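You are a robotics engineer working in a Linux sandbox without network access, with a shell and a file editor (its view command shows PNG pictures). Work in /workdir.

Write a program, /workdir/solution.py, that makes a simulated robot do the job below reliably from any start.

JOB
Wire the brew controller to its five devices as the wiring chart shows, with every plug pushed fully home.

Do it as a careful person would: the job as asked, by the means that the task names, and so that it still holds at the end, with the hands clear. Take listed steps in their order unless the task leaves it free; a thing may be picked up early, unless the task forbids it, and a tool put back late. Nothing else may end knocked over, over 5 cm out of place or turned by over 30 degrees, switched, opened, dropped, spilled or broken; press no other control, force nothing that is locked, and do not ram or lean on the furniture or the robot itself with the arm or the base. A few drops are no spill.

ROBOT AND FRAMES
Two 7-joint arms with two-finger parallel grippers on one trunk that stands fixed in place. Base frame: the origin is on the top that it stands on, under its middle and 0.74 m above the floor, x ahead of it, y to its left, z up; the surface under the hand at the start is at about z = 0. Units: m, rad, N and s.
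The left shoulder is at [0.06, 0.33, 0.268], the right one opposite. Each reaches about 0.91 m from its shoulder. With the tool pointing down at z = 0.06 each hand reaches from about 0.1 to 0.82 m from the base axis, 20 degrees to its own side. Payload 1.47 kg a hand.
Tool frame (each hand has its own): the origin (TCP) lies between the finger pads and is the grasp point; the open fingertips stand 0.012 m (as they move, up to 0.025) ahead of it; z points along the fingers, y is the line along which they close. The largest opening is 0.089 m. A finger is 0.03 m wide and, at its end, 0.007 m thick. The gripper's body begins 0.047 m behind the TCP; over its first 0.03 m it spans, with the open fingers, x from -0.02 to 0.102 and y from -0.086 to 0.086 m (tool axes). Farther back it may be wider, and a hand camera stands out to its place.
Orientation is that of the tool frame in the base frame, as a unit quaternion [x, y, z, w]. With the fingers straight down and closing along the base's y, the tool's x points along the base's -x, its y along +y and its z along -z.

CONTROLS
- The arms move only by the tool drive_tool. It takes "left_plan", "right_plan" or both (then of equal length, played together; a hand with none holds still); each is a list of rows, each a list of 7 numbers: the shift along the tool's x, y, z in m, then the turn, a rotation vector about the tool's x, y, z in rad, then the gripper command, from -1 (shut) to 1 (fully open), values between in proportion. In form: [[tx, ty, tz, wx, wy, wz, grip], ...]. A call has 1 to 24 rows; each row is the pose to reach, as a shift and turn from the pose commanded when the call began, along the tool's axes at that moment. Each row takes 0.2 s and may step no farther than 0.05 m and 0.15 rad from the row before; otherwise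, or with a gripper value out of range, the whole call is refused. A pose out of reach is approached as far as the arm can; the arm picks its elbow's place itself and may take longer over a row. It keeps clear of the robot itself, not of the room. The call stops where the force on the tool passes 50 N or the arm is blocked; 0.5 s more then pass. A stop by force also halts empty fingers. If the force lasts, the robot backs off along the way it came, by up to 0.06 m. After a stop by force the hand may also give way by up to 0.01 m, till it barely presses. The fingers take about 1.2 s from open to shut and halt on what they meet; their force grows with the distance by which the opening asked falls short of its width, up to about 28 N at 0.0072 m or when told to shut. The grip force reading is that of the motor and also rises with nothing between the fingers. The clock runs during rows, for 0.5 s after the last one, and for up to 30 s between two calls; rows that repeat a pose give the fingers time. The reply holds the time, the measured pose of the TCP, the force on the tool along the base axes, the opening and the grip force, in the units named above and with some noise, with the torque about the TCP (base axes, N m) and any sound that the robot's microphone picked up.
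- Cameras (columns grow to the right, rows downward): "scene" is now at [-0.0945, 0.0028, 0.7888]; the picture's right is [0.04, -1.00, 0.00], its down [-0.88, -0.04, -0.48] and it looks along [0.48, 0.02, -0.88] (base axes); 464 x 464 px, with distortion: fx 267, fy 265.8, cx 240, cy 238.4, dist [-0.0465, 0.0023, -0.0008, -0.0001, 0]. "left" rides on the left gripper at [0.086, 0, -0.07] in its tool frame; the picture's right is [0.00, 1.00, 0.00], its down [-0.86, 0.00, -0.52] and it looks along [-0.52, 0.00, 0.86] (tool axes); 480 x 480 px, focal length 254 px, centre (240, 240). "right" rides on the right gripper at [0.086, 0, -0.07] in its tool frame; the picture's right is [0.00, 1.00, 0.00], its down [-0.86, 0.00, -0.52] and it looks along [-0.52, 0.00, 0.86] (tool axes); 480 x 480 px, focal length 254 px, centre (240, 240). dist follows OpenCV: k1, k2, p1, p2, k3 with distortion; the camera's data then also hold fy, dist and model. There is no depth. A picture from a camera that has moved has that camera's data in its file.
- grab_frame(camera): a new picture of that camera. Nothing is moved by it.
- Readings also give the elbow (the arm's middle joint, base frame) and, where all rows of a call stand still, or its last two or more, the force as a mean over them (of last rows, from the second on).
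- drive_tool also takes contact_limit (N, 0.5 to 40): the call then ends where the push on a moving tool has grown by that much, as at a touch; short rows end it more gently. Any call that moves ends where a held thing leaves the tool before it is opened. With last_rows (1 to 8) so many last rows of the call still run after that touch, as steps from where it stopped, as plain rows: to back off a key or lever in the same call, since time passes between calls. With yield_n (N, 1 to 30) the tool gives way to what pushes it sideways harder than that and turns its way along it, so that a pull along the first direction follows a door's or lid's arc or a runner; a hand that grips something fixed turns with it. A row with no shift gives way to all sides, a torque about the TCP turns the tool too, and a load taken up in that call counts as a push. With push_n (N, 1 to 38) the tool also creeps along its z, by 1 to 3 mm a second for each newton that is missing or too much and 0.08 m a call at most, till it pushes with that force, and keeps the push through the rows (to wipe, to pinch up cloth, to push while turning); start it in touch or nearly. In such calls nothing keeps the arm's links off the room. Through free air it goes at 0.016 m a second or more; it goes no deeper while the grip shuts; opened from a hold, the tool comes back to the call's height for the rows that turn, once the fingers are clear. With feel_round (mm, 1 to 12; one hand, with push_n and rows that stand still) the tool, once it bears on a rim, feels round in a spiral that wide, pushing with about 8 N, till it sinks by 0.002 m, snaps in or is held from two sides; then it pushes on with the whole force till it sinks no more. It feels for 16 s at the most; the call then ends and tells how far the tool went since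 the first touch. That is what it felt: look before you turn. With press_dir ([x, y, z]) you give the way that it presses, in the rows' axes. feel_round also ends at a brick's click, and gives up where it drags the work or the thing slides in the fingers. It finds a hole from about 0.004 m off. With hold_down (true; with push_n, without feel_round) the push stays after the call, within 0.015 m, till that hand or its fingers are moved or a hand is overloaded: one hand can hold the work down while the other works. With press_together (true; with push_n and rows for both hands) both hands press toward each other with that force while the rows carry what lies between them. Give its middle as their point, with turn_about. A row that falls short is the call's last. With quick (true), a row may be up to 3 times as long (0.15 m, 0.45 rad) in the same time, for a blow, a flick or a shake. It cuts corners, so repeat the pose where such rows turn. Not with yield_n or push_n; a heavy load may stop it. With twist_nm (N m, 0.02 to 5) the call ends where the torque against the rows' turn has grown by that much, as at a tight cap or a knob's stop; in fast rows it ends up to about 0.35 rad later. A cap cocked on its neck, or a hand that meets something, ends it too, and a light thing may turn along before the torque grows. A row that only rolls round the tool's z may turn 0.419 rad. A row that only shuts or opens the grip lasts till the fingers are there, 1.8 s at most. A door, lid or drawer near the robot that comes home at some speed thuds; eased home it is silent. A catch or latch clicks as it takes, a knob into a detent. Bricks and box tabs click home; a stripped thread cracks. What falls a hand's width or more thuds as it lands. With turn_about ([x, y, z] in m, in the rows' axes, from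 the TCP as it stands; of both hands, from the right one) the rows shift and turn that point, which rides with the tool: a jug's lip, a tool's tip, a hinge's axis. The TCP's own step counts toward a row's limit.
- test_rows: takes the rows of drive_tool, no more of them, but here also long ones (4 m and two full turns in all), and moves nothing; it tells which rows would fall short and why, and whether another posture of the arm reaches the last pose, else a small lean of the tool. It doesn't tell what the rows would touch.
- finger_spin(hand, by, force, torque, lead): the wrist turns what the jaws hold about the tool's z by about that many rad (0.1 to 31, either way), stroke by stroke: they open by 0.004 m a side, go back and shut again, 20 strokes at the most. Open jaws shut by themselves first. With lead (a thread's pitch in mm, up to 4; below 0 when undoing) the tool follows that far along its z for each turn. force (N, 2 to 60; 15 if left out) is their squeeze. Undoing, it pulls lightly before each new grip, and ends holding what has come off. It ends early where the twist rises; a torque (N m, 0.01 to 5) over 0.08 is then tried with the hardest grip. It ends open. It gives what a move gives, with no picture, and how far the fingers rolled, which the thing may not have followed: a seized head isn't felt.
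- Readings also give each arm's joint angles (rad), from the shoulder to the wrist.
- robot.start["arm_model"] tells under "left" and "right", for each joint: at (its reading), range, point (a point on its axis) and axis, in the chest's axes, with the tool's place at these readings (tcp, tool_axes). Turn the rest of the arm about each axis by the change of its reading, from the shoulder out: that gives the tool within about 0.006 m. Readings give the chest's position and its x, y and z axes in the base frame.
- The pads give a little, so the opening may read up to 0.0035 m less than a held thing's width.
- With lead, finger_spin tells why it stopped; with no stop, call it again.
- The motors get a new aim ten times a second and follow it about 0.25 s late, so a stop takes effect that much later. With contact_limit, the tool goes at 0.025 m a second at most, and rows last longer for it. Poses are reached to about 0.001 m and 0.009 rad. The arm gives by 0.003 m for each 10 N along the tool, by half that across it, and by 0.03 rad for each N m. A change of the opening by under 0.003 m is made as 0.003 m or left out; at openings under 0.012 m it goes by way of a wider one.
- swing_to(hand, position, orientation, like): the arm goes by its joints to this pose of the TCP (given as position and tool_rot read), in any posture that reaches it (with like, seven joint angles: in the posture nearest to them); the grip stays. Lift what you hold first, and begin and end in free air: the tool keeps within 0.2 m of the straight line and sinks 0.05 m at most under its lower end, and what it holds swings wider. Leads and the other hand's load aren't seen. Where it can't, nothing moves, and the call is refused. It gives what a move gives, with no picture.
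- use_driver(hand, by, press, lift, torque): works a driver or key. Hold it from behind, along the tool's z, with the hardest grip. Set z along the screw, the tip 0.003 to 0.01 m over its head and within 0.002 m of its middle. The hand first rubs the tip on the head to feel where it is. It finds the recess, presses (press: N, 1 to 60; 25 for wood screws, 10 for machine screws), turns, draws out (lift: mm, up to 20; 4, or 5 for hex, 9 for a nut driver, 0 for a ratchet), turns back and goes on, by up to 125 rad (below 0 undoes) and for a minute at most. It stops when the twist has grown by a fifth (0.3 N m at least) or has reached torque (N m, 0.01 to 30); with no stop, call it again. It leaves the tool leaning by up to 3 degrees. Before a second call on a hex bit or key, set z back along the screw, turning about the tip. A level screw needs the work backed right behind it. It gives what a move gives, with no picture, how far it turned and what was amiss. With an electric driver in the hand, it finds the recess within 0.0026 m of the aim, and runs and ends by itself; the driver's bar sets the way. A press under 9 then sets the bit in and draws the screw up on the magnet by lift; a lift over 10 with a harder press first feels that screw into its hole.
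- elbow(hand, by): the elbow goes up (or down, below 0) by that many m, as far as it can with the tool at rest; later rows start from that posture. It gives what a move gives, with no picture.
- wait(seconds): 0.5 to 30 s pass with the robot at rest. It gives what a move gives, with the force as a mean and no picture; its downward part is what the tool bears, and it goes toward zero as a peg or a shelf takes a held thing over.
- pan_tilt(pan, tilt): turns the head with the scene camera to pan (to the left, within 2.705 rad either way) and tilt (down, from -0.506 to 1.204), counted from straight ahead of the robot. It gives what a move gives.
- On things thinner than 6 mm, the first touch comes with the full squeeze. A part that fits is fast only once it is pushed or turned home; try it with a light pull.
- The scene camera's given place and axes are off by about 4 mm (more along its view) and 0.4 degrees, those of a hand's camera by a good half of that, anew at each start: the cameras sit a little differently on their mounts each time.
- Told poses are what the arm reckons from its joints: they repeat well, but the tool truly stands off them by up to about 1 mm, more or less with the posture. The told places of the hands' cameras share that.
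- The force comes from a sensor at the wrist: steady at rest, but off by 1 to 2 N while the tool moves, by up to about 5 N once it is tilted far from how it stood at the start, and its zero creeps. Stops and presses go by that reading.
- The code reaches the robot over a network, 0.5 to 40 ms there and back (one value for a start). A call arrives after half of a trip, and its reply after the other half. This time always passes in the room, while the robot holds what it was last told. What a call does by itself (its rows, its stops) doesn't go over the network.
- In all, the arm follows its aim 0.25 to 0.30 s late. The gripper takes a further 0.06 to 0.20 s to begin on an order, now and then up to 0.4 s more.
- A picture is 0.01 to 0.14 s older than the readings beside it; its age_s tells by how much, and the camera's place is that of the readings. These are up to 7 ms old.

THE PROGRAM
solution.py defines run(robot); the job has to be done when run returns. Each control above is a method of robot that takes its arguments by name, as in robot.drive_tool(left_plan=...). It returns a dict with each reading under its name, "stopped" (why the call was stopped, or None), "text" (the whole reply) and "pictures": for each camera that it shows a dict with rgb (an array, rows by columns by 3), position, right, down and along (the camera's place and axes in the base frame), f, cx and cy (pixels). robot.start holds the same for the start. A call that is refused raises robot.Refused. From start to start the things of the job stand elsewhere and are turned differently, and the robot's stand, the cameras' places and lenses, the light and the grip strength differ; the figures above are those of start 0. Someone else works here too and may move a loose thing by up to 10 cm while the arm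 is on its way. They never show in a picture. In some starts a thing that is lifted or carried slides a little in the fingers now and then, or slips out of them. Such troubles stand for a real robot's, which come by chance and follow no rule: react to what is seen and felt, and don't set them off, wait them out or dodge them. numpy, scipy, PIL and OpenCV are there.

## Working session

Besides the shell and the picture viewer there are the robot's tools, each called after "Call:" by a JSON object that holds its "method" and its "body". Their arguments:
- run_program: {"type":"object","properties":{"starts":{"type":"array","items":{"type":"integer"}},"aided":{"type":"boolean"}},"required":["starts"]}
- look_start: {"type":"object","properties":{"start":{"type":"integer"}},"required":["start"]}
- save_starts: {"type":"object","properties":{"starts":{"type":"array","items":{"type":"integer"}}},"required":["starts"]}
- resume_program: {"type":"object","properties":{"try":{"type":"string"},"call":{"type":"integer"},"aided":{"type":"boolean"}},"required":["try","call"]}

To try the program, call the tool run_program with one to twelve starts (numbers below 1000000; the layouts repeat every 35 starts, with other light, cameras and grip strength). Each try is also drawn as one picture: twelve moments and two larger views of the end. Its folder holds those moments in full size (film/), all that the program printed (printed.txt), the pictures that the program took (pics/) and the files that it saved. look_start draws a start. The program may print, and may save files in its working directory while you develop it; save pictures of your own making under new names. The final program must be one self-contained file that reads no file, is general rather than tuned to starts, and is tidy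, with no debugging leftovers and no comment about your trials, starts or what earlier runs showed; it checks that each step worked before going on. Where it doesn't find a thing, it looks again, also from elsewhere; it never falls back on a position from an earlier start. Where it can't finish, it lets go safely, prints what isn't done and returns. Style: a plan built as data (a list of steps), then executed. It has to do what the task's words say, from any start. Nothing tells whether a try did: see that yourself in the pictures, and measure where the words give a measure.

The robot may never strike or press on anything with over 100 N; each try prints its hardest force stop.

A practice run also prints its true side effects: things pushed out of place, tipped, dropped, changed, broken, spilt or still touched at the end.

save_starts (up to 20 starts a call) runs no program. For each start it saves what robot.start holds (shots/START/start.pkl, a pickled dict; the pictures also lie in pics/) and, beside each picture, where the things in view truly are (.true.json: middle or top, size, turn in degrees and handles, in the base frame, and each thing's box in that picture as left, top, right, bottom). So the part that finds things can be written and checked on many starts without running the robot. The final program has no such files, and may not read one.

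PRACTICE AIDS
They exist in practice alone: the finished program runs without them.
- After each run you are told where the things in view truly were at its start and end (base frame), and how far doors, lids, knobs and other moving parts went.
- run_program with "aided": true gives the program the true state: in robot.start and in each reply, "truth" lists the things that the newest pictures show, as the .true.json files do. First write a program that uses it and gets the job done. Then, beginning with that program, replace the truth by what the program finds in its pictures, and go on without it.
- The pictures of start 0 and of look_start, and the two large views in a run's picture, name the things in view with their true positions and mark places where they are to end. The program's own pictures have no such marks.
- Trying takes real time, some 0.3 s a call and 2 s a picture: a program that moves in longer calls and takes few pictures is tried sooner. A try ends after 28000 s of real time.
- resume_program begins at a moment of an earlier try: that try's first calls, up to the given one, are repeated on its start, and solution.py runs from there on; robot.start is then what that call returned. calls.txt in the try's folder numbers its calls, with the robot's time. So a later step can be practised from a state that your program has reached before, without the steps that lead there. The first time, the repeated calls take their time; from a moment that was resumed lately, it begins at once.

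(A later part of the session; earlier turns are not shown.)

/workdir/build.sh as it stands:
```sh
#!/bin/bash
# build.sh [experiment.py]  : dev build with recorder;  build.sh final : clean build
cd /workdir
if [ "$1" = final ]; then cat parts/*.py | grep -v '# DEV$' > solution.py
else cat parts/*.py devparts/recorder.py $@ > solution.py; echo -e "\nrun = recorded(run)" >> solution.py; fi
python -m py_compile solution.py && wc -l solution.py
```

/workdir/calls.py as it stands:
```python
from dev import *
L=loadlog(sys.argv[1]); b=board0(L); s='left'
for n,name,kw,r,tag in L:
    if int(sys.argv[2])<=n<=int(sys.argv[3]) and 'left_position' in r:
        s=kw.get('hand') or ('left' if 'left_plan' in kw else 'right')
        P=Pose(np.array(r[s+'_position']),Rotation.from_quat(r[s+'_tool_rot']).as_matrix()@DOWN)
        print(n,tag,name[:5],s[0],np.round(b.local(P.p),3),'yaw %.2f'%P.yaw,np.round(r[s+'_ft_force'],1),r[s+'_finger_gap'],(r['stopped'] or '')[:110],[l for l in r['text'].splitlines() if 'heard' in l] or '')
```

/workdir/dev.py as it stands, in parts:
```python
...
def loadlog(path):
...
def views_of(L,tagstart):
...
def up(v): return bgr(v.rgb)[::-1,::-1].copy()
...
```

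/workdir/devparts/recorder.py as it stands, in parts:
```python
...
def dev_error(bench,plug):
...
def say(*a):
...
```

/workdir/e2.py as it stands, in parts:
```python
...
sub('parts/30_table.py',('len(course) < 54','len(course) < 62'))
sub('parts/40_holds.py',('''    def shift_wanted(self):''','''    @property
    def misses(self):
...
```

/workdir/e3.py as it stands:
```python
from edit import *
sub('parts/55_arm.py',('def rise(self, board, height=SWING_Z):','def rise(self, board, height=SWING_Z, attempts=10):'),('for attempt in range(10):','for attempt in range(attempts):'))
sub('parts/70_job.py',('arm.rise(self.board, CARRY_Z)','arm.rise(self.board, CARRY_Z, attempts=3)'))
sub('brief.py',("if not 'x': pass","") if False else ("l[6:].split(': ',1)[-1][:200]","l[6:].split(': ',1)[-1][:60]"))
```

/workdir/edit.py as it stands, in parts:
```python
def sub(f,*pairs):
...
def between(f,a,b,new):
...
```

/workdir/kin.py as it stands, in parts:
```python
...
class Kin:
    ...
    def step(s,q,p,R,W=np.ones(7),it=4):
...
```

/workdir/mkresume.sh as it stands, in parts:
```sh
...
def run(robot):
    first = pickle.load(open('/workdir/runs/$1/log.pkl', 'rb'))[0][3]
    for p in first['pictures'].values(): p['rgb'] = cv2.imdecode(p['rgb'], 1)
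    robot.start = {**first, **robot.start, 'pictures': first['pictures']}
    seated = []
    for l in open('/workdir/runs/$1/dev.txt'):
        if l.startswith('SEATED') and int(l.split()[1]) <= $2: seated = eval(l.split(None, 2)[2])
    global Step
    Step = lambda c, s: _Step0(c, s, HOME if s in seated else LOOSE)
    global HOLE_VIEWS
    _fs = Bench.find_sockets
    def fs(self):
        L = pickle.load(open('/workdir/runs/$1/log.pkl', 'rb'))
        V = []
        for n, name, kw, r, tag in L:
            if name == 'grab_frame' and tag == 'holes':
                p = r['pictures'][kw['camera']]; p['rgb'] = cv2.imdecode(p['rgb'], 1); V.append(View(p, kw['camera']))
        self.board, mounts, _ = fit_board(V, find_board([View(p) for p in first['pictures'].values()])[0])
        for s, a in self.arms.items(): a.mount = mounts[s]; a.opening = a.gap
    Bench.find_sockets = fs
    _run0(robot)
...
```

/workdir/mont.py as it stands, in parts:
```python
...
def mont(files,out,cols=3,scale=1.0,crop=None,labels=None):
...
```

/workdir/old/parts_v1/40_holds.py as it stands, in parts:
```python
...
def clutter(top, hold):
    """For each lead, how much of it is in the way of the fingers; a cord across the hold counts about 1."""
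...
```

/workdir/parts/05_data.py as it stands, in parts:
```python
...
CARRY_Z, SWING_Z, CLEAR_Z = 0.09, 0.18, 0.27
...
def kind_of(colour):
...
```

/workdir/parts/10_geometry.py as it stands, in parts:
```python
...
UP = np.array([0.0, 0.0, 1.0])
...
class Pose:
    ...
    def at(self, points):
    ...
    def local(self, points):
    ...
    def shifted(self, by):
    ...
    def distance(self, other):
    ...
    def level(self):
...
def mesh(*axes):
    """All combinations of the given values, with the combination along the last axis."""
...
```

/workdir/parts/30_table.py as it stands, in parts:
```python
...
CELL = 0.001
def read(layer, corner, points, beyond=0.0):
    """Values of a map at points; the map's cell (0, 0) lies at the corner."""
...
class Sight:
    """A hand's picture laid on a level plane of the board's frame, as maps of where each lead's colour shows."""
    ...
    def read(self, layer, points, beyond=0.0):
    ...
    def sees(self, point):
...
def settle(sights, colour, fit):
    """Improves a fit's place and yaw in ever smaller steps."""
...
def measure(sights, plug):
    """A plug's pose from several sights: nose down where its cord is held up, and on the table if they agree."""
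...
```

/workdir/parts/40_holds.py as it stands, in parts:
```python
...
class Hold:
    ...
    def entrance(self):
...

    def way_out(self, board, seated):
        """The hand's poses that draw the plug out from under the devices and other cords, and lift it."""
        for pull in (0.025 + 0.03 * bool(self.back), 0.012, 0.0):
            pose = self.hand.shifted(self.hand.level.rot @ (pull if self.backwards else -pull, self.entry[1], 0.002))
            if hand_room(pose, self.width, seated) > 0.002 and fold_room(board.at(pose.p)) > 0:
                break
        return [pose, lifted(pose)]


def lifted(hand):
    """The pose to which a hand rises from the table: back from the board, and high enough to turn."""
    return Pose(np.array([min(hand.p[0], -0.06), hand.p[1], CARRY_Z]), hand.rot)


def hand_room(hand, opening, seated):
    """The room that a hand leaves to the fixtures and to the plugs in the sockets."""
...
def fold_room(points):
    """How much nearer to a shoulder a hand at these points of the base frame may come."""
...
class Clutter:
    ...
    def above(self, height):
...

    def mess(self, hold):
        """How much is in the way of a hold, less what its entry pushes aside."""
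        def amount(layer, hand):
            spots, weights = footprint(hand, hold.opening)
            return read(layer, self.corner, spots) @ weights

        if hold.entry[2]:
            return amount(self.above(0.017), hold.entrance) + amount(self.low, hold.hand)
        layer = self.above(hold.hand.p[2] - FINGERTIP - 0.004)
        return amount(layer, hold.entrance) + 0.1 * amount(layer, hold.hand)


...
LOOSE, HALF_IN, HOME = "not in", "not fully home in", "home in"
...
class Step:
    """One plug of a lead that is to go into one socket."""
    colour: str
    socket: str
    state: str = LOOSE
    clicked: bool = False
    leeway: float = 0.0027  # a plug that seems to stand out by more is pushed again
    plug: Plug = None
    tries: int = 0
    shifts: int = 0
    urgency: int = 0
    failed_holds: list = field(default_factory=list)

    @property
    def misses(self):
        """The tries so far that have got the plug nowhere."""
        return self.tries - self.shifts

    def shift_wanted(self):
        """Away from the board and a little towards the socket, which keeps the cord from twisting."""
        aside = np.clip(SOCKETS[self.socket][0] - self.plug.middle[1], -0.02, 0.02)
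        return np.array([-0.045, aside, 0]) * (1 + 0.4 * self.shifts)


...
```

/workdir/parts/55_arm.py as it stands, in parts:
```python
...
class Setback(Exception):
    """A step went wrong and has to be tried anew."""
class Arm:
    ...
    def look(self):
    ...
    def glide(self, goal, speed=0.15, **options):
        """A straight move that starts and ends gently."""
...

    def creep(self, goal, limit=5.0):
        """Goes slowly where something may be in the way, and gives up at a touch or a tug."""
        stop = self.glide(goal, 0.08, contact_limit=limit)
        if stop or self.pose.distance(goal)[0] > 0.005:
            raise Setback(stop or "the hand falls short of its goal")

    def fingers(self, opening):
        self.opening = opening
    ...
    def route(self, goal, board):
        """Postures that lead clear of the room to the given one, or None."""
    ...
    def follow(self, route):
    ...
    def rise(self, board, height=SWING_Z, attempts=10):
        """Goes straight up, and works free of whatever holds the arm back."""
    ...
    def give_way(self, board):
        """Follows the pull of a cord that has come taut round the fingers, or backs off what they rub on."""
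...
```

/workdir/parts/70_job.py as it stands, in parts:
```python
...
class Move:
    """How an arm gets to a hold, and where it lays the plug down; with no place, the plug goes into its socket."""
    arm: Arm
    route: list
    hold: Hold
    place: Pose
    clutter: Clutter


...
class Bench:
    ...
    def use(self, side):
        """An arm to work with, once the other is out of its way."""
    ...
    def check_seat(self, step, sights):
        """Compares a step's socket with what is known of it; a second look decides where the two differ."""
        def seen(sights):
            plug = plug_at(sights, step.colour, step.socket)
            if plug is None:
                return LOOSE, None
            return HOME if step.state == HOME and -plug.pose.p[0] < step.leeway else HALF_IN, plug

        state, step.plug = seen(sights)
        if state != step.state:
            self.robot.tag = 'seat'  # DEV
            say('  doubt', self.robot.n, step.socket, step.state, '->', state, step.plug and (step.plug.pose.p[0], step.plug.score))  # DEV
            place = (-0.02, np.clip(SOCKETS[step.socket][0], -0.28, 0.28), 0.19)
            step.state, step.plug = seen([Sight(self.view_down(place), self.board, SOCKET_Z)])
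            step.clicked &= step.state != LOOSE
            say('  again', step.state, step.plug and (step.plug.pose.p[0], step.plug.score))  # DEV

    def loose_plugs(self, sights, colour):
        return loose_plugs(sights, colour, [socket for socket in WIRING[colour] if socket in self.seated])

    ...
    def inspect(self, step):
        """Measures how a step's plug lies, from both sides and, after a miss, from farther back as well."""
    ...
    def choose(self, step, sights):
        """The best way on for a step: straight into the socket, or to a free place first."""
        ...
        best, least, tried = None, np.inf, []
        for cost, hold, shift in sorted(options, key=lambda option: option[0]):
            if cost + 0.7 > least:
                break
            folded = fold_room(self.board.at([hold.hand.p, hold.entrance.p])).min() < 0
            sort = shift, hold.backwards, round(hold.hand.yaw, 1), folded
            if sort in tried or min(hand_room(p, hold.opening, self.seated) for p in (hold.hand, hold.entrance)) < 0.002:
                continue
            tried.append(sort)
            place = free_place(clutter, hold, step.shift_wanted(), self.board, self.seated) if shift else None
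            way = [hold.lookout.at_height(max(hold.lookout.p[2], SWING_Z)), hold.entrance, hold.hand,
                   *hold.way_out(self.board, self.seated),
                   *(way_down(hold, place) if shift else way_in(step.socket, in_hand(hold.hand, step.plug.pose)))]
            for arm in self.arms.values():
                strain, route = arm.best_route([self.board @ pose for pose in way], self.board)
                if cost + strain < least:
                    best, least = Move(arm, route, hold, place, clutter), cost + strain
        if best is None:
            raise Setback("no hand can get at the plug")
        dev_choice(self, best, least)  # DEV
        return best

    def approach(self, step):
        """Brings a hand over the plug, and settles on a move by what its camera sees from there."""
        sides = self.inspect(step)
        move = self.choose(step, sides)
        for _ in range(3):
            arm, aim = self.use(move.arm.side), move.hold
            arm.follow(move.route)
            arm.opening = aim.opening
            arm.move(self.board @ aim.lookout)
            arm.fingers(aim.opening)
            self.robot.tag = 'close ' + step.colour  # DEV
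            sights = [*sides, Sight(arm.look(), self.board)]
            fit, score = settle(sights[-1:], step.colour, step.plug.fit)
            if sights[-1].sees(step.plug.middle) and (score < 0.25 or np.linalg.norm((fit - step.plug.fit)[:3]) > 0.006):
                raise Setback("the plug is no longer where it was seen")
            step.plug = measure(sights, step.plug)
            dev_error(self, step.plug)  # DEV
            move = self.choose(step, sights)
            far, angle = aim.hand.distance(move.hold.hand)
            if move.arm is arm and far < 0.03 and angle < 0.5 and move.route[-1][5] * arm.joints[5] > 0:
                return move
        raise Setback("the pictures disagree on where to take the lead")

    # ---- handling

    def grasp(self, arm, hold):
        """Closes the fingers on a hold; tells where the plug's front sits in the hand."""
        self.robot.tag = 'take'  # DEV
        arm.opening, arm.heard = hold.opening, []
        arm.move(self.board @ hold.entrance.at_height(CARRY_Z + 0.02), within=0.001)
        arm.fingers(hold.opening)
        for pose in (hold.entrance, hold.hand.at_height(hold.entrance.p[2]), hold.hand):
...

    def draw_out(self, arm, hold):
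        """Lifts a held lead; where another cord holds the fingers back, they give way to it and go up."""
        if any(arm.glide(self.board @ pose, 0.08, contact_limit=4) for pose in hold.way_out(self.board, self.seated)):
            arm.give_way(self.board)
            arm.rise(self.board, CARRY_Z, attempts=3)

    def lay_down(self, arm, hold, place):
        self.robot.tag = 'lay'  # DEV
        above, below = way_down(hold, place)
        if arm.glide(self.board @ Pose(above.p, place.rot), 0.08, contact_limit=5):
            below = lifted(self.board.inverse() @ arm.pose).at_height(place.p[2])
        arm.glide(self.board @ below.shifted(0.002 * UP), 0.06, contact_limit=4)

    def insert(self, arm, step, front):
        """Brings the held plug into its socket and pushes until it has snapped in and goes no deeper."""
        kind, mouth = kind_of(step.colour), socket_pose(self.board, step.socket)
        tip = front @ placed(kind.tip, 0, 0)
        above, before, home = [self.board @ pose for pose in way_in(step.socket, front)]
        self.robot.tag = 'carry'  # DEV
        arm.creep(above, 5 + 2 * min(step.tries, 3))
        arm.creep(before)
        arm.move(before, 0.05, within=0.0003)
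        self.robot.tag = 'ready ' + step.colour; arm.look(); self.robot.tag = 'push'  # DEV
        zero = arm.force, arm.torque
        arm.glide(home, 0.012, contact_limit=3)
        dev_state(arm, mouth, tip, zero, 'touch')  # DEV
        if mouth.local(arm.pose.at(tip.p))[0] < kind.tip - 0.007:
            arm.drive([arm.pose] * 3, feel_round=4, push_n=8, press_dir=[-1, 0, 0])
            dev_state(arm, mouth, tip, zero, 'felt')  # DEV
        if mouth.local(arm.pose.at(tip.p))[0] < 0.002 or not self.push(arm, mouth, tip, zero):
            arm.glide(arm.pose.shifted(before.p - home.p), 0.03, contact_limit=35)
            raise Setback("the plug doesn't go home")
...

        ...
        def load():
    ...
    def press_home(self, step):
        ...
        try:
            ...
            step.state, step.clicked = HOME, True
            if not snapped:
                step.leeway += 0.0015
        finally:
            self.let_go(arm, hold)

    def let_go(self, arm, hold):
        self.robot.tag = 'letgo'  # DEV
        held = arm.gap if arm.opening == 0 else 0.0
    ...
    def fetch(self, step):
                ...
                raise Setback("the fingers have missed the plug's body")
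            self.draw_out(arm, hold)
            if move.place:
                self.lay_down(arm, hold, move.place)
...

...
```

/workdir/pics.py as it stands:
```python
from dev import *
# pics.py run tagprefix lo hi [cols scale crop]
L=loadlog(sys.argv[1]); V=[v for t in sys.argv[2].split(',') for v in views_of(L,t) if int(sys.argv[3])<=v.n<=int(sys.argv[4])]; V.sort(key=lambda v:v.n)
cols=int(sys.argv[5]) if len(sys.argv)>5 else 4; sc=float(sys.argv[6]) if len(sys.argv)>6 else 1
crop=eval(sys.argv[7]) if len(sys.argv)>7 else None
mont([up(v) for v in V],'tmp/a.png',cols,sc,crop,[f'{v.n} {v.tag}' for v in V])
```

```bash
cd /workdir && python brief.py 25 0 1 2 3 12 13 17 | cut -c1-260; python brief.py 25 4 | cut -c1-260 | head -14;  grep -A9 -m2 "red controller HEAT" runs/025_start8/dev.txt | cut -c1-150
```

```text
##### 025_start0
board 0.727 [0.4641, -0.0004, -0.0001] -0.0012 15 |   .
153 white FAN [-0.0625, -0.162] -0.0  | right cost 0.07 mess 0.00 grip -0.020     to None  touch [2.2, -0.6, 0.5] felt [10.2, 0.4, 0.1] pushed [10.9, 0.6, -0.1] [0.0, 4.8, 0.1] [-18.7, -1.9, 6.1] ['heard: snap']
210 blue cpH [-0.0256, 0.027] 0.8  | left cost 0.91 mess 0.00 grip -0.043     to None  
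307 red cHEAT [-0.0561, 0.2099] 0.34  | left cost 0.13 mess 0.00 grip -0.020     to None  touch [1.0, 0.4, 0.5] felt [5.4, 0.1, 0.5] pushed [9.7, 0.3, 0.1] [0.2, 4.2, 0.1] [-24.7, 1.1, 3.8] ['heard: snap']
409 black BATTERY [-0.0052, 0.1423] 0.68  | left cost 3.00 mess 0.09 cord 0.062 z 0.001     to [-0.137, 0.139]  
441 black BATTERY [-0.0385, 0.159] 0.2  | left cost 1.02 mess 0.01 grip -0.030 tight   pitch -0.33 to None  
498 yellow cTEMP [-0.144, -0.2097] -0.18  | right cost 2.58 mess 0.16 grip -0.020  (0.03, 0.0, 0.0)   to None | n3 snag 526 [-0.1789, -0.2026, 0.0298] [2.0998, 0.2025, -0.3]
plain 5
##### 025_start1
board 0.6993 [0.5145, 0.0502, -0.0001] 0.0008 15 |   .
195 blue cpH [-0.0077, 0.0339] 0.48  | left cost 0.89 mess 0.00 grip -0.043     to None  touch [4.1, -0.4, -0.0] felt [10.7, -0.9, -0.1] pushed [15.2, -1.0, -0.7] [0.5, 0.0, 0.1] [-29.1, 5.8, 0.8] ['heard: snap']
308 black cPOWER [-0.0351, 0.1103] 1.2  | left cost 2.57 mess 0.00 cord 0.070 z 0.001     to [-0.138, 0.029]  
341 black cPOWER [-0.0808, 0.1115] 1.35  | left cost 0.88 mess 0.00 grip -0.043     to None  
445 black BATTERY [-0.0971, 0.1157] 1.06  | left cost 2.41 mess 0.00 cord 0.046 z 0.001     to [-0.2, 0.102]  
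585 yellow cTEMP [-0.0793, -0.1563] 0.14  | left cost 1.25 mess 0.09 grip -0.020  (0.0, -0.022, 0.013)   to None  
plain 7
##### 025_start2
board 0.6923 [0.5149, -0.0504, 0.0001] 0.0006 15 |   .
48 white cFAN [-0.0781, -0.114] -0.64  | right cost 0.07 mess 0.00 grip -0.020    pitch -0.00 to None  
247 blue cpH [-0.0309, 0.0994] 0.13  | right cost 0.14 mess 0.00 grip -0.020     to None  snag 263 [-0.0565, 0.0955, 0.0283] [-0.2001, -0.1999, 0.7]
480 yellow cTEMP [-0.0351, -0.1819] -0.69  | right cost 3.05 mess 0.00 cord 0.078 z 0.001     to [-0.143, -0.17]  
526 yellow cTEMP [-0.065, -0.0967] 0.49  | right cost 1.41 mess 0.04 grip -0.025  (-0.02, 0.0, 0.013)  pitch -0.35 to None  
590 red cHEAT [-0.1667, 0.2071] -0.16  | left cost 0.98 mess 0.00 grip -0.042     to None  
plain 6
##### 025_start3
board 0.7335 [0.4642, 0.0502, -0.0] 0.0001 15 |   .
314 blue pH [-0.0591, 0.0333] 0.76  | right cost 1.21 mess 0.00 grip -0.032  (0.0, 0.012, 0.013)   to None  
427 black BATTERY [-0.0105, 0.1986] -0.26  | left cost 0.62 mess 0.00 grip -0.026     to None  
531 red HEATER [-0.069, 0.3236] 0.9  | left cost 0.98 mess 0.00 grip -0.032  (0.0, 0.012, 0.013)  pitch -0.00 to None  
plain 7
##### 025_start12
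board 0.7422 [0.4652, 0.0005, 0.0] 0.0004 15 |   .
149 black cPOWER [-0.0515, 0.0968] -0.0  |  | n0 the plug is not where it was seen.
376 white cFAN [-0.1045, -0.1052] -0.55  | right cost 1.54 mess 0.06 grip -0.023  (0.015, 0.0, 0.0)  pitch -0.13 to None  touch [6.6, 0.7, -0.0]  pushed [15.0, 0.1, 1.3] [-0.0, 0.4, 0.2] [-28.8, 0.2, 3.5] ['heard: snap'] snag 420 [-0.0185, -0.0744, 0.0634] [-0
433 white FAN [-0.1481, -0.1462] -0.63  | right cost 1.97 mess 0.13 grip -0.020  (0.015, 0.0, 0.0)   to None  snag 451 [-0.1757, -0.1233, 0.0303] [2.3, -0.001, 0.2] the plug doesn't go home.
479 white FAN [-0.1272, -0.1725] -0.64  | right cost 0.15 mess 0.00 grip -0.020     to None  touch [1.6, -0.5, 0.4] felt [6.5, -0.4, 0.0] pushed [10.5, -0.6, -0.8] [-0.1, 5.2, -0.0] [-24.8, -0.2, 4.0] ['heard: snap']
535 yellow cTEMP [-0.1295, -0.2403] -0.25  | right cost 2.73 mess 0.21 grip -0.043 tight    to None  touch [3.3, -0.3, 0.1] felt [6.8, 2.1, 0.7] pushed [15.6, 2.2, 1.4] [0.1, 4.8, 0.2] [-21.0, -0.8, 4.4] ['heard: snap']
plain 7
##### 025_start13
board 0.6864 [0.4641, 0.0002, 0.0] -0.0004 15 |   .
344 yellow cTEMP [-0.1524, -0.1459] -0.44  | right cost 2.78 mess 0.19 grip -0.020 tight (0.03, 0.0, 0.0)   to None | n4 the pictures disagree on where to take the lead.
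380 yellow cTEMP [-0.1528, -0.1461] -0.45  | right cost 2.20 mess 0.12 grip -0.020  (0.03, 0.0, 0.0)   to None  snag 399 [-0.1799, -0.1318, 0.0297] [2.6001, -0.299, 0.3]
490 white cFAN [-0.0055, -0.1196] -1.14  | right cost 3.50 mess 0.00 cord 0.182 z 0.019     to [-0.227, -0.087] | n1 the plug is no longer where it was seen.
512 white cFAN [-0.0055, -0.119] -1.14  | right cost 3.50 mess 0.00 cord 0.182 z 0.019    pitch -0.00 to [-0.228, -0.087] | n1 the plug is no longer where it was seen.
537 white cFAN [-0.0054, -0.1192] -1.14  | right cost 3.50 mess 0.00 cord 0.182 z 0.018     to [-0.228, -0.087] | n1 the plug is no longer where it was seen.
562 white FAN [-0.0062, -0.1862] -0.52  | right cost 2.26 mess 0.00 cord 0.030 z 0.001     to [-0.104, -0.164]  
657 white cFAN [-0.0068, -0.129] -0.84  | right cost 3.10 mess 0.06 cord 0.086 z 0.002    pitch -0.00 to [-0.154, -0.08]  snag 677 [-0.1176, -0.0347, 0.0299] [0.9002, -0.5997, 0.0] snag 683 [-0.1524, -0.0803, 0.1127] [2.3001, -0.1992, -1.1]
696 white cFAN [-0.0469, -0.0759] 0.05  | right cost 0.08 mess 0.00 grip -0.020     to None  touch [2.0, -0.1, 1.0] felt [6.1, -0.4, 0.5] pushed [9.8, 0.0, -0.6] [0.0, 8.6, -0.1] [-21.0, -1.3, 4.4] ['heard: snap']
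plain 8
##### 025_start17
board 0.7599 [0.4637, -0.0505, 0.0] -0.0014 15 |   .
38 white cFAN [-0.0501, -0.108] -0.42  | right cost 0.07 mess 0.00 grip -0.022    pitch -0.10 to None  touch [1.3, 0.3, -0.5] felt [4.7, 0.7, -0.3] pushed [10.0, 1.1, -0.4] [0.1, 6.4, 0.1] [-24.9, -0.9, 3.4] ['heard: snap']
91 white FAN [-0.098, -0.1641] -0.27  | right cost 0.09 mess 0.00 grip -0.020    pitch -0.00 to None  touch [0.2, -0.4, -0.3] felt [5.2, 0.8, 2.4] pushed [8.8, 0.7, 2.3] [0.0, 4.5, 0.1] [-18.5, -0.4, 3.9] ['heard: snap']
261 yellow cTEMP [-0.0357, -0.275] -0.55  | right cost 1.44 mess 0.00 grip -0.043  (0.0, -0.012, 0.013)   to None | n4 the pictures disagree on where to take the lead.
300 yellow cTEMP [-0.036, -0.2748] -0.55  | right cost 1.44 mess 0.00 grip -0.042  (0.0, -0.012, 0.013)   to None | n4 the pictures disagree on where to take the lead.
341 blue pH [-0.0375, -0.0539] 0.29  | right cost 2.04 mess 0.01 grip -0.043  (0.0, -0.034, 0.013)   to None  touch [4.9, 0.4, -0.8] felt [11.9, 0.9, 1.0] pushed [16.3, 1.0, 2.4] [-0.1, -4.4, -0.2] [-21.3, 0.3, 0.9] ['heard: snap']
496 red cHEAT [-0.1785, 0.1818] -0.0  | left cost 1.05 mess 0.00 grip -0.043     to None  
595 yellow cTEMP [-0.0361, -0.2751] -0.56  | right cost 3.34 mess 0.01 cord 0.094 z 0.001     to [-0.157, -0.249] | n4 snag 650 [-0.1555, -0.2496, 0.1123] [3.4008, -0.5953, -1.6]
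662 yellow cTEMP [-0.0575, -0.205] -0.0  | right cost 0.49 mess 0.00 grip -0.020    pitch -0.00 to None  
plain 5
##### 025_start4
board 0.6439 [0.4137, -0.0504, -0.0] 0.0003 15 |   .
103 yellow cTEMP [-0.0995, -0.1482] -0.43  | right cost 0.94 mess 0.03 grip -0.032 tight    to None  snag 120 [-0.1295, -0.1344, 0.0287] [-0.2999, 0.2001, 0.8] touch [1.0, 0.9, 0.0] felt [9.3, 0.9, 1.6] pushed [19.4, 0.6, 1.2] [0.2, -2.5, -0.1] [-38.9, 0.4, 2.
167 white cFAN [0.0015, -0.076] -0.0 HALF |  | n0 gap 0 the fingers don't hold the lead as they should. doubt 187 controller TEMP home in -> not fully home in ((-0.0034999999999999892), (0.7423905467301181)) again home in ((1.3877787807814457e-17), (0.78939806
190 white cFAN [0.0015, -0.076] -0.0 HALF |  | n0 gap 0 the fingers don't hold the lead as they should. doubt 208 controller TEMP home in -> not fully home in ((-0.0034999999999999892), (0.7324450376133513)) again home in ((-0.0024999999999999883), (0.78463328
211 white cFAN [0.0015, -0.076] -0.0 HALF |  | n0 gap 0 the fingers don't hold the lead as they should. doubt 229 controller TEMP home in -> not fully home in ((-0.0034999999999999892), (0.7758473913592705)) again home in ((1.3877787807814457e-17), (0.76538490
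232 white cFAN [0.0015, -0.076] -0.0 HALF |  | n0 gap 0 the fingers don't hold the lead as they should. doubt 250 controller TEMP home in -> not fully home in ((-0.0034999999999999892), (0.7689920225502459)) again home in ((-0.0024999999999999883), (0.78746580
253 white cFAN [0.0015, -0.076] -0.0 HALF |  | n0 gap 0 the fingers don't hold the lead as they should. doubt 272 controller TEMP home in -> not fully home in ((-0.0034999999999999892), (0.7569275735579266)) again home in ((1.3877787807814457e-17), (0.76735734
275 white cFAN [0.0015, -0.076] -0.0 HALF |  | n0 gap 0 the fingers don't hold the lead as they should.
293 white cFAN [0.0025, -0.076] -0.0 HALF |  | n0 gap 0 the fingers don't hold the lead as they should. doubt 311 controller TEMP home in -> not fully home in ((-0.0034999999999999892), (0.7497317777019898)) again home in ((-0.0004999999999999866), (0.77869627
314 white cFAN [0.0015, -0.076] -0.0 HALF |  | n0 gap 0 the fingers don't hold the lead as they should. doubt 332 controller TEMP home in -> not fully home in ((-0.00449999999999999), (0.7653805369109571)) again home in ((-0.0024999999999999883), (0.7721320569
335 white cFAN [0.0015, -0.076] -0.0 HALF |  | n0 gap 0 the fingers don't hold the lead as they should. doubt 353 controller TEMP home in -> not fully home in ((-0.0034999999999999892), (0.7402966878473844)) again home in ((-0.0004999999999999866), (0.77073513
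356 white cFAN [0.0015, -0.076] -0.0 HALF |  | n0 gap 0 the fingers don't hold the lead as they should. doubt 374 controller TEMP home in -> not fully home in ((-0.0034999999999999892), (0.7611001225605388)) again home in ((-0.0024999999999999883), (0.77752495
377 white cFAN [0.0015, -0.076] -0.0 HALF |  | n0 gap 0 the fingers don't hold the lead as they should. doubt 396 controller TEMP home in -> not fully home in ((-0.0034999999999999892), (0.7585526981632696)) again home in ((-0.001999999999999988), (0.790318712
== 414 red controller HEAT [-0.1243, 0.2606] 0.74  unseen []
  choose 423 left cost 3.42 mess 0.00 cord 0.166 z 0.001     to [-0.206, 0.145]
  seen red 0.87 tilt 90 err [0.4, 0.9, -0.5] 1
  choose 427 left cost 2.97 mess 0.36 grip -0.042 tight    to None
  seen red 0.86 tilt 90 err [0.4, 0.9, -0.5] 1
  choose 431 left cost 3.36 mess 0.00 cord 0.166 z 0.001     to [-0.206, 0.145]
  seen red 0.87 tilt 90 err [0.4, 0.9, -0.5] 1
  choose 436 left cost 3.02 mess 0.37 grip -0.042 tight    to None
PRINT The red plug for controller HEAT needs another try: the pictures disagree on where to take the lead.
== 447 red controller HEAT [-0.1241, 0.2601] 0.74  unseen []
  choose 458 left cost 3.40 mess 0.00 cord 0.166 z 0.001     to [-0.21, 0.145]
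  seen red 0.86 tilt 90 err [0.6, 0.8, -0.5] 1
  choose 462 left cost 2.82 mess 0.33 grip -0.042 tight    to None
  seen red 0.86 tilt 90 err [0.6, 0.8, -0.5] 1
  choose 466 left cost 3.36 mess 0.00 cord 0.166 z 0.001     to [-0.21, 0.145]
  seen red 0.86 tilt 90 err [0.6, 0.8, -0.5] 1
  choose 471 left cost 2.90 mess 0.34 grip -0.042 tight    to None
PRINT The red plug for controller HEAT needs another try: the pictures disagree on where to take the lead.
== 482 yellow controller TEMP [-0.148, -0.2052] -0.58  unseen []
```

```bash
cd /workdir && sed -n 1,32p runs/025_start4/dev.txt | cut -c1-170; python calls.py runs/025_start4 117 160 | cut -c1-100; python - <<'E'
from dev import *
L=loadlog('runs/025_start4'); V=[v for t in ('survey','ready','close') for v in views_of(L,t) if 30<=v.n<=168]; V.sort(key=lambda v:v.n)
V=[v for v in V if v.eye.p[1]<0.1]
last=[v for v in views_of(L,'survey') if v.eye.p[1]<0.1][-2:]
V=V[-10:]+last
mont([up(v) for v in V],'tmp/a.png',4,0.95,(0,60,480,480),[f'{v.n} {v.tag}' for v in V])
E
```

```text
board 0.6439 [0.4137, -0.0504, -0.0] 0.0003 15
== 38 yellow TEMP [-0.1199, -0.2124] -0.34  unseen []
  choose 49 right cost 1.06 mess 0.00 grip -0.020     to None
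  seen yellow 0.79 tilt 90 err [-0.0, -1.0, -0.5] 0
  choose 56 right cost 0.80 mess 0.00 grip -0.020     to None
  gap 0.0127 [0.0002, 0.0002, -0.0006]
   touch [2.0, 0.3, -0.2] [0.1, 0.2, -0.1] [-0.2, 0.1, 0.6] 
   felt [9.2, 0.9, 0.2] [0.1, 1.6, -0.0] [-0.4, 0.0, 0.4] 
   pushed [14.8, 0.7, 0.2] [-0.0, 0.4, -0.0] [-20.5, -1.1, 4.4] ['heard: snap']
SEATED 85 ['TEMP']
== 103 yellow controller TEMP [-0.0995, -0.1482] -0.43  unseen []
  choose 110 right cost 0.99 mess 0.03 grip -0.032 tight    to None
  seen yellow 0.72 tilt 90 err [-2.2, -0.7, -0.5] 1
  choose 114 right cost 0.94 mess 0.03 grip -0.032 tight    to None
  gap 0.0127 [0.0009, 0.0001, 0.0007]
  snag 120 [-0.1295, -0.1344, 0.0287] [-0.2999, 0.2001, 0.8]
   touch [1.0, 0.9, 0.0] [0.3, -0.2, 0.1] [0.1, 0.8, -0.1] 
   felt [9.3, 0.9, 1.6] [-3.4, 1.1, 1.1] [-5.1, 10.5, -11.1] 
   pushed [19.4, 0.6, 1.2] [0.2, -2.5, -0.1] [-38.9, 0.4, 2.3] ['heard: snap']
SEATED 151 ['controller TEMP', 'TEMP']
  doubt 161 controller TEMP home in -> not fully home in ((-0.0034999999999999892), (0.7444635612020208))
  again home in ((-0.001999999999999988), (0.7746182761329202))
  doubt 164 controller FAN not in -> not fully home in ((0.0015000000000000152), (0.6474755732817475))
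  again not fully home in ((0.0015000000000000152), (0.4072552585996744))
== 167 white controller FAN [0.0015, -0.076] -0.0 HALF unseen []
  gap 0.0 [-0.0003, -0.0004, -0.0003]
PRINT The white plug for controller FAN needs another try: the fingers don't hold the lead as they should.
  doubt 187 controller TEMP home in -> not fully home in ((-0.0034999999999999892), (0.7423905467301181))
  again home in ((1.3877787807814457e-17), (0.7893980656814932))
== 190 white controller FAN [0.0015, -0.076] -0.0 HALF unseen []
  gap 0.0 [0.0002, 0.0002, -0.0004]
PRINT The white plug for controller FAN needs another try: the fingers don't hold the lead as they should.
117 take drive r [-0.127 -0.135  0.11 ] yaw -0.44 [-0.1 -0.1  0.3] 0.0187  
118 take drive r [-0.126 -0.135  0.029] yaw -0.43 [0.1 0.1 0.4] 0.0187  
119 take drive r [-0.126 -0.135  0.029] yaw -0.43 [ 1.2 -0.2  2.6] 0.0127  
120 take drive r [-0.128 -0.134  0.029] yaw -0.43 [-0.3  0.1  1.2] 0.0127 stopped in row 1 (right ha
121 take drive r [-0.131 -0.131  0.044] yaw -0.43 [ 0.  -0.1  0. ] 0.0127  
122 take drive r [-0.132 -0.132  0.09 ] yaw -0.43 [0.  0.1 0. ] 0.0127  
123 carry drive r [-0.069  0.     0.093] yaw -0.00 [-0.1 -0.2  0.3] 0.0127  
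124 carry drive r [-0.054  0.     0.064] yaw 0.00 [-0.2  0.1  0.4] 0.0127  
125 carry drive r [-0.055  0.     0.064] yaw -0.00 [-0.2  0.1  0.2] 0.0127  
126 carry drive r [-0.054  0.     0.064] yaw 0.00 [ 0.  -0.1  0.1] 0.0127  
127 carry drive r [-0.054  0.001  0.064] yaw -0.00 [-0.1  0.1  0.3] 0.0127  
128 carry drive r [-0.056  0.     0.064] yaw -0.00 [-0.1  0.2  0.3] 0.0127  
130 push drive r [-0.045  0.001  0.064] yaw 0.00 [0.  1.  0.2] 0.0127 stopped in row 7 (right hand):
131 push drive r [-0.036  0.002  0.066] yaw 0.02 [ -5.2  10.7 -10.8] 0.0127  
132 push drive r [-0.037  0.001  0.065] yaw -0.00 [-11.2   7.1  -3.8] 0.0133  
133 push drive r [-0.036  0.001  0.064] yaw -0.00 [-16.    4.5  -0.4] 0.0133  
134 push drive r [-0.036  0.001  0.065] yaw -0.00 [-17.9   2.8   1.2] 0.0133  
135 push drive r [-0.035  0.     0.065] yaw 0.00 [-20.2   2.3   2.1] 0.0133  
136 push drive r [-0.034  0.001  0.065] yaw 0.00 [-22.6   0.3   3.6] 0.0133  
137 push drive r [-0.033  0.001  0.064] yaw 0.00 [-24.3   0.6   2.7] 0.0133  
138 push drive r [-0.032  0.001  0.064] yaw -0.01 [-26.5   0.5   3.2] 0.0133  ['heard: snap']
139 push drive r [-0.032  0.001  0.064] yaw 0.01 [-27.6   1.1   2.4] 0.0133  
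140 push drive r [-0.031  0.001  0.063] yaw 0.00 [-29.9   0.8   2.6] 0.0133  
141 push drive r [-0.03   0.001  0.063] yaw -0.01 [-31.6   0.9   1.9] 0.0133  
142 push drive r [-0.03   0.001  0.063] yaw 0.01 [-33.1   1.5   2.7] 0.0127  
143 push drive r [-0.029  0.001  0.063] yaw -0.00 [-35.5   0.4   2.4] 0.0133  
144 push drive r [-0.027  0.001  0.063] yaw -0.00 [-37.7   0.1   3.5] 0.0127  
145 push drive r [-0.027  0.001  0.063] yaw -0.00 [-39.    0.6   2.6] 0.0133  
146 push drive r [-0.027  0.001  0.063] yaw -0.01 [-23.    2.7  -4.8] 0.0133  
147 push drive r [-0.027  0.001  0.063] yaw -0.01 [-14.    3.8  -6.9] 0.0133  
148 push drive r [-0.029  0.001  0.063] yaw -0.02 [-12.6   1.   -3.6] 0.0133  
149 push drive r [-0.029  0.001  0.063] yaw -0.02 [-9.6  0.6 -3.3] 0.0133  
150 letgo drive r [-0.03   0.001  0.062] yaw -0.02 [-0.1  0.5  0.5] 0.0221  
151 letgo drive r [-0.027  0.001  0.275] yaw -0.02 [-0.1  0.2  0.3] 0.0221  
152 survey swing r [-0.028 -0.249  0.24 ] yaw 0.00 [-0.1  0.3  0.4] 0.0221  
153 survey drive r [-0.028 -0.25   0.24 ] yaw 0.00 [0.  0.3 0.5] 0.0221  
155 survey swing r [-0.029 -0.     0.24 ] yaw -0.00 [0.2 0.4 0.4] 0.0221  
156 survey drive r [-0.029  0.001  0.24 ] yaw -0.00 [0.1 0.4 0.5] 0.0221  
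158 survey swing r [-0.018 -0.234  0.388] yaw -0.51 [0.  0.2 0.5] 0.0221  
159 survey swing l [-0.031  0.251  0.241] yaw -0.00 [-0.3  0.2 -0.2] 0.0889  
160 survey drive l [-0.031  0.25   0.24 ] yaw -0.00 [-0.3  0.2  0. ] 0.0889  
```

View /workdir/tmp/a.png

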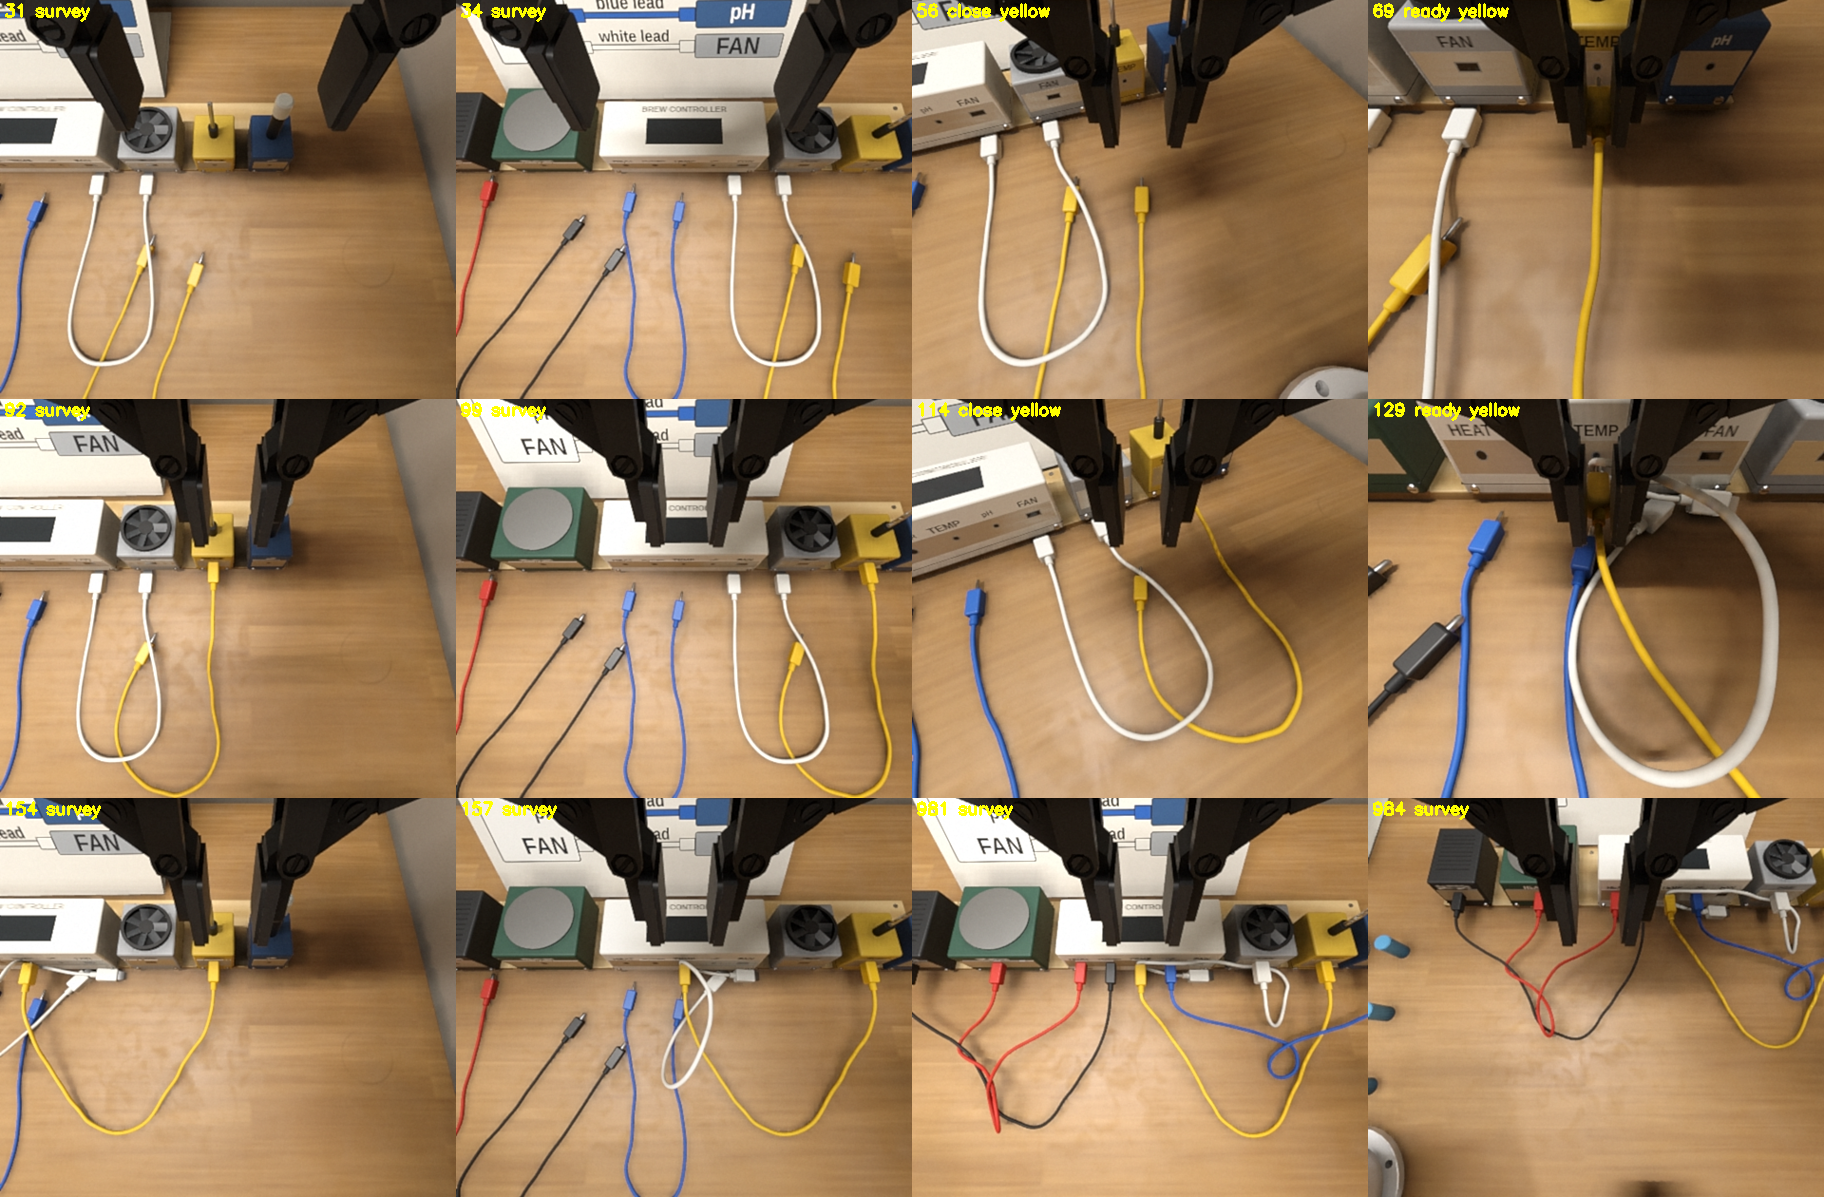

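```bash
cd /workdir && cat > e4.py <<'E'
from edit import *
f='parts/40_holds.py'
between(f,'    def way_out(','def lifted(','''    def way_out(self, covered, board, seated):
        """The hand's poses that draw the plug back and lift it, and whether that frees it of a cord that covers it."""
        wanted = 0.055 if self.back else 0.025
        if covered and self.firm:
            wanted = kind_of(self.plug.colour).tip - self.plug.pose.local(self.hand.p)[0] - 0.002
        for pull in (wanted, 0.012, 0.0):
            pose = self.hand.shifted(self.hand.level.rot @ (pull if self.backwards else -pull, self.entry[1], 0.002))
            if hand_room(pose, self.width, seated) > 0.002 and fold_room(board.at(pose.p)) > 0:
                break
        return [pose, lifted(pose)], pull == wanted or not covered


''')
sub(f,('''    def mess(self, hold):''','''    def covers(self, hold):
        """Whether another cord lies across the part of the plug that is ahead of the fingers."""
        plug = hold.plug.pose
        ahead = np.arange(plug.local(hold.entrance.p)[0] + 0.012, kind_of(hold.plug.colour).tip + 0.002, CELL)
        return len(ahead) > 0 and read(self.above(0), self.corner, plug.at(mesh(ahead, 0, 0)[:, 0, 0])).max() > 0.5

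    def mess(self, hold):'''),
('''    clicked: bool = False
''','''    offered: bool = False  # the plug has been put to the socket, so it may be in it
    clicked: bool = False
'''))
f='parts/55_arm.py'
sub(f,('''    def creep(self, goal, limit=5.0):
        """Goes slowly where something may be in the way, and gives up at a touch or a tug."""
        stop = self.glide(goal, 0.08, contact_limit=limit)
        if stop or self.pose.distance(goal)[0] > 0.005:
            raise Setback(stop or "the hand falls short of its goal")
''','''    def creep(self, goal, limit=5.0):
        """Goes slowly where something may be in the way; tells whether it got there without a lasting load."""
        for _ in range(3):
            if not self.glide(goal, 0.08, contact_limit=limit) or np.linalg.norm(self.force - self.unloaded) > 1.6:
                break
        return self.pose.distance(goal)[0] < 0.005
'''))
f='parts/70_job.py'
sub(f,('''        state, step.plug = seen(sights)
''','''        if not step.offered:
            return
        state, step.plug = seen(sights)
'''),
('''            step.clicked &= step.state != LOOSE
''',''),
('''            say('  again', step.state, step.plug and (step.plug.pose.p[0], step.plug.score))  # DEV
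''','''            say('  again', step.state, step.plug and (step.plug.pose.p[0], step.plug.score))  # DEV
        if step.state == LOOSE:
            step.fall_back()
'''),
('''            tried.append(sort)
''','''            way_out, freed = hold.way_out(clutter.covers(hold), self.board, self.seated)
            if not (shift or freed):
                continue
            tried.append(sort)
'''),
('''hold.entrance, hold.hand,
                   *hold.way_out(self.board, self.seated),
''','''hold.entrance, hold.hand, *way_out,
'''),
('Move(arm, route, hold, place, clutter)','Move(arm, route, hold, way_out, place, clutter)'),
('''    hold: Hold
    place: Pose''','''    hold: Hold
    way_out: list
    place: Pose'''),
('''        arm.creep(above, 5 + 2 * min(step.tries, 3))
        arm.creep(before)
''','''        if not (arm.creep(above, 7 + 2 * min(step.misses, 2)) and arm.creep(before)):
            raise Setback("something holds the lead back")
        step.offered = True
'''),
('''            self.draw_out(arm, hold)
''','''            self.draw_out(move)
'''),
('''        if arm.glide(self.board @ Pose(above.p, place.rot), 0.08, contact_limit=5):''','''        if not arm.creep(self.board @ Pose(above.p, place.rot)):'''),
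('''        arm.glide(self.board @ below.shifted(0.002 * UP), 0.06, contact_limit=4)''','''        arm.creep(self.board @ below.shifted(0.002 * UP), 4)'''),
('''            if not snapped:
                step.leeway += 0.0015
        finally:''','''            if not snapped:
                step.leeway += 0.0015
        except Setback:
            if arm.opening == 0 and arm.gap < 0.002:
                step.fall_back()
            raise
        finally:'''))
between(f,'    def draw_out(','    def lay_down(','''    def draw_out(self, move):
        """Lifts a held lead; where another cord holds the fingers back, they give way to it and go up."""
        arm = move.arm
        drawn = arm.creep(self.board @ move.way_out[0], 4)
        if not (drawn and arm.creep(self.board @ move.way_out[1], 4)):
            arm.give_way(self.board)
            arm.rise(self.board, CARRY_Z, attempts=3)
        if not drawn and not move.place and move.clutter.covers(move.hold):
            raise Setback("another cord may still lie on the plug")

''')
between(f,'    def approach(','    # ---- handling','''    def approach(self, step):
        """Brings a hand over the plug, and settles on a move by what its camera sees from there."""
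        sights = self.inspect(step)
        move = self.choose(step, sights)
        for last in (False, False, True):
            arm, aim = self.use(move.arm.side), move.hold
            arm.follow(move.route)
            arm.opening = aim.opening
            arm.move(self.board @ aim.lookout)
            arm.fingers(aim.opening)
            self.robot.tag = 'close ' + step.colour  # DEV
            sight = Sight(arm.look(), self.board)
            if aim.back < 0.1 and sight.sees(step.plug.middle):
                fit, score = settle([sight], step.colour, step.plug.fit)
                if score < 0.25 or np.linalg.norm((fit - step.plug.fit)[:3]) > 0.006:
                    step.failed_holds.append(aim.entrance)
                    raise Setback("the plug is no longer where it was seen")
            if last:
                return move
            sights.append(sight)
            step.plug = measure(sights, step.plug)
            dev_error(self, step.plug)  # DEV
            move = self.choose(step, sights)
            far, angle = aim.hand.distance(move.hold.hand)
            if move.arm is arm and far < 0.03 and angle < 0.5 and move.route[-1][5] * arm.joints[5] > 0:
                return move

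''')
sub('parts/40_holds.py',('''    def shift_wanted(self):''','''    def fall_back(self):
        """Notes that the socket has been found empty."""
        self.state, self.offered, self.clicked = LOOSE, False, False

    def shift_wanted(self):'''))
E
python e4.py && sed -i 's/Step = lambda c, s: _Step0(c, s, HOME if s in seated else LOOSE)/Step = lambda c, s: _Step0(c, s, HOME if s in seated else LOOSE, s in seated, s in seated)/' mkresume.sh && ./build.sh && python pics.py runs/025_start13 side,close 490 511 3 1.0 && grep -A4 "== 149" runs/025_start12/dev.txt | cut -c1-120
```

```text
1589 solution.py
== 149 black controller POWER [-0.0515, 0.0968] -0.0  unseen []
PRINT The black plug for controller POWER needs another try: the plug is not where it was seen.
== 170 black controller POWER [-0.051, 0.0969] 0.04  unseen []
  choose 181 left cost 0.20 mess 0.00 grip -0.020     to None
  seen black 0.8 tilt 90 err [0.0, 0.1, -0.5] -1
```

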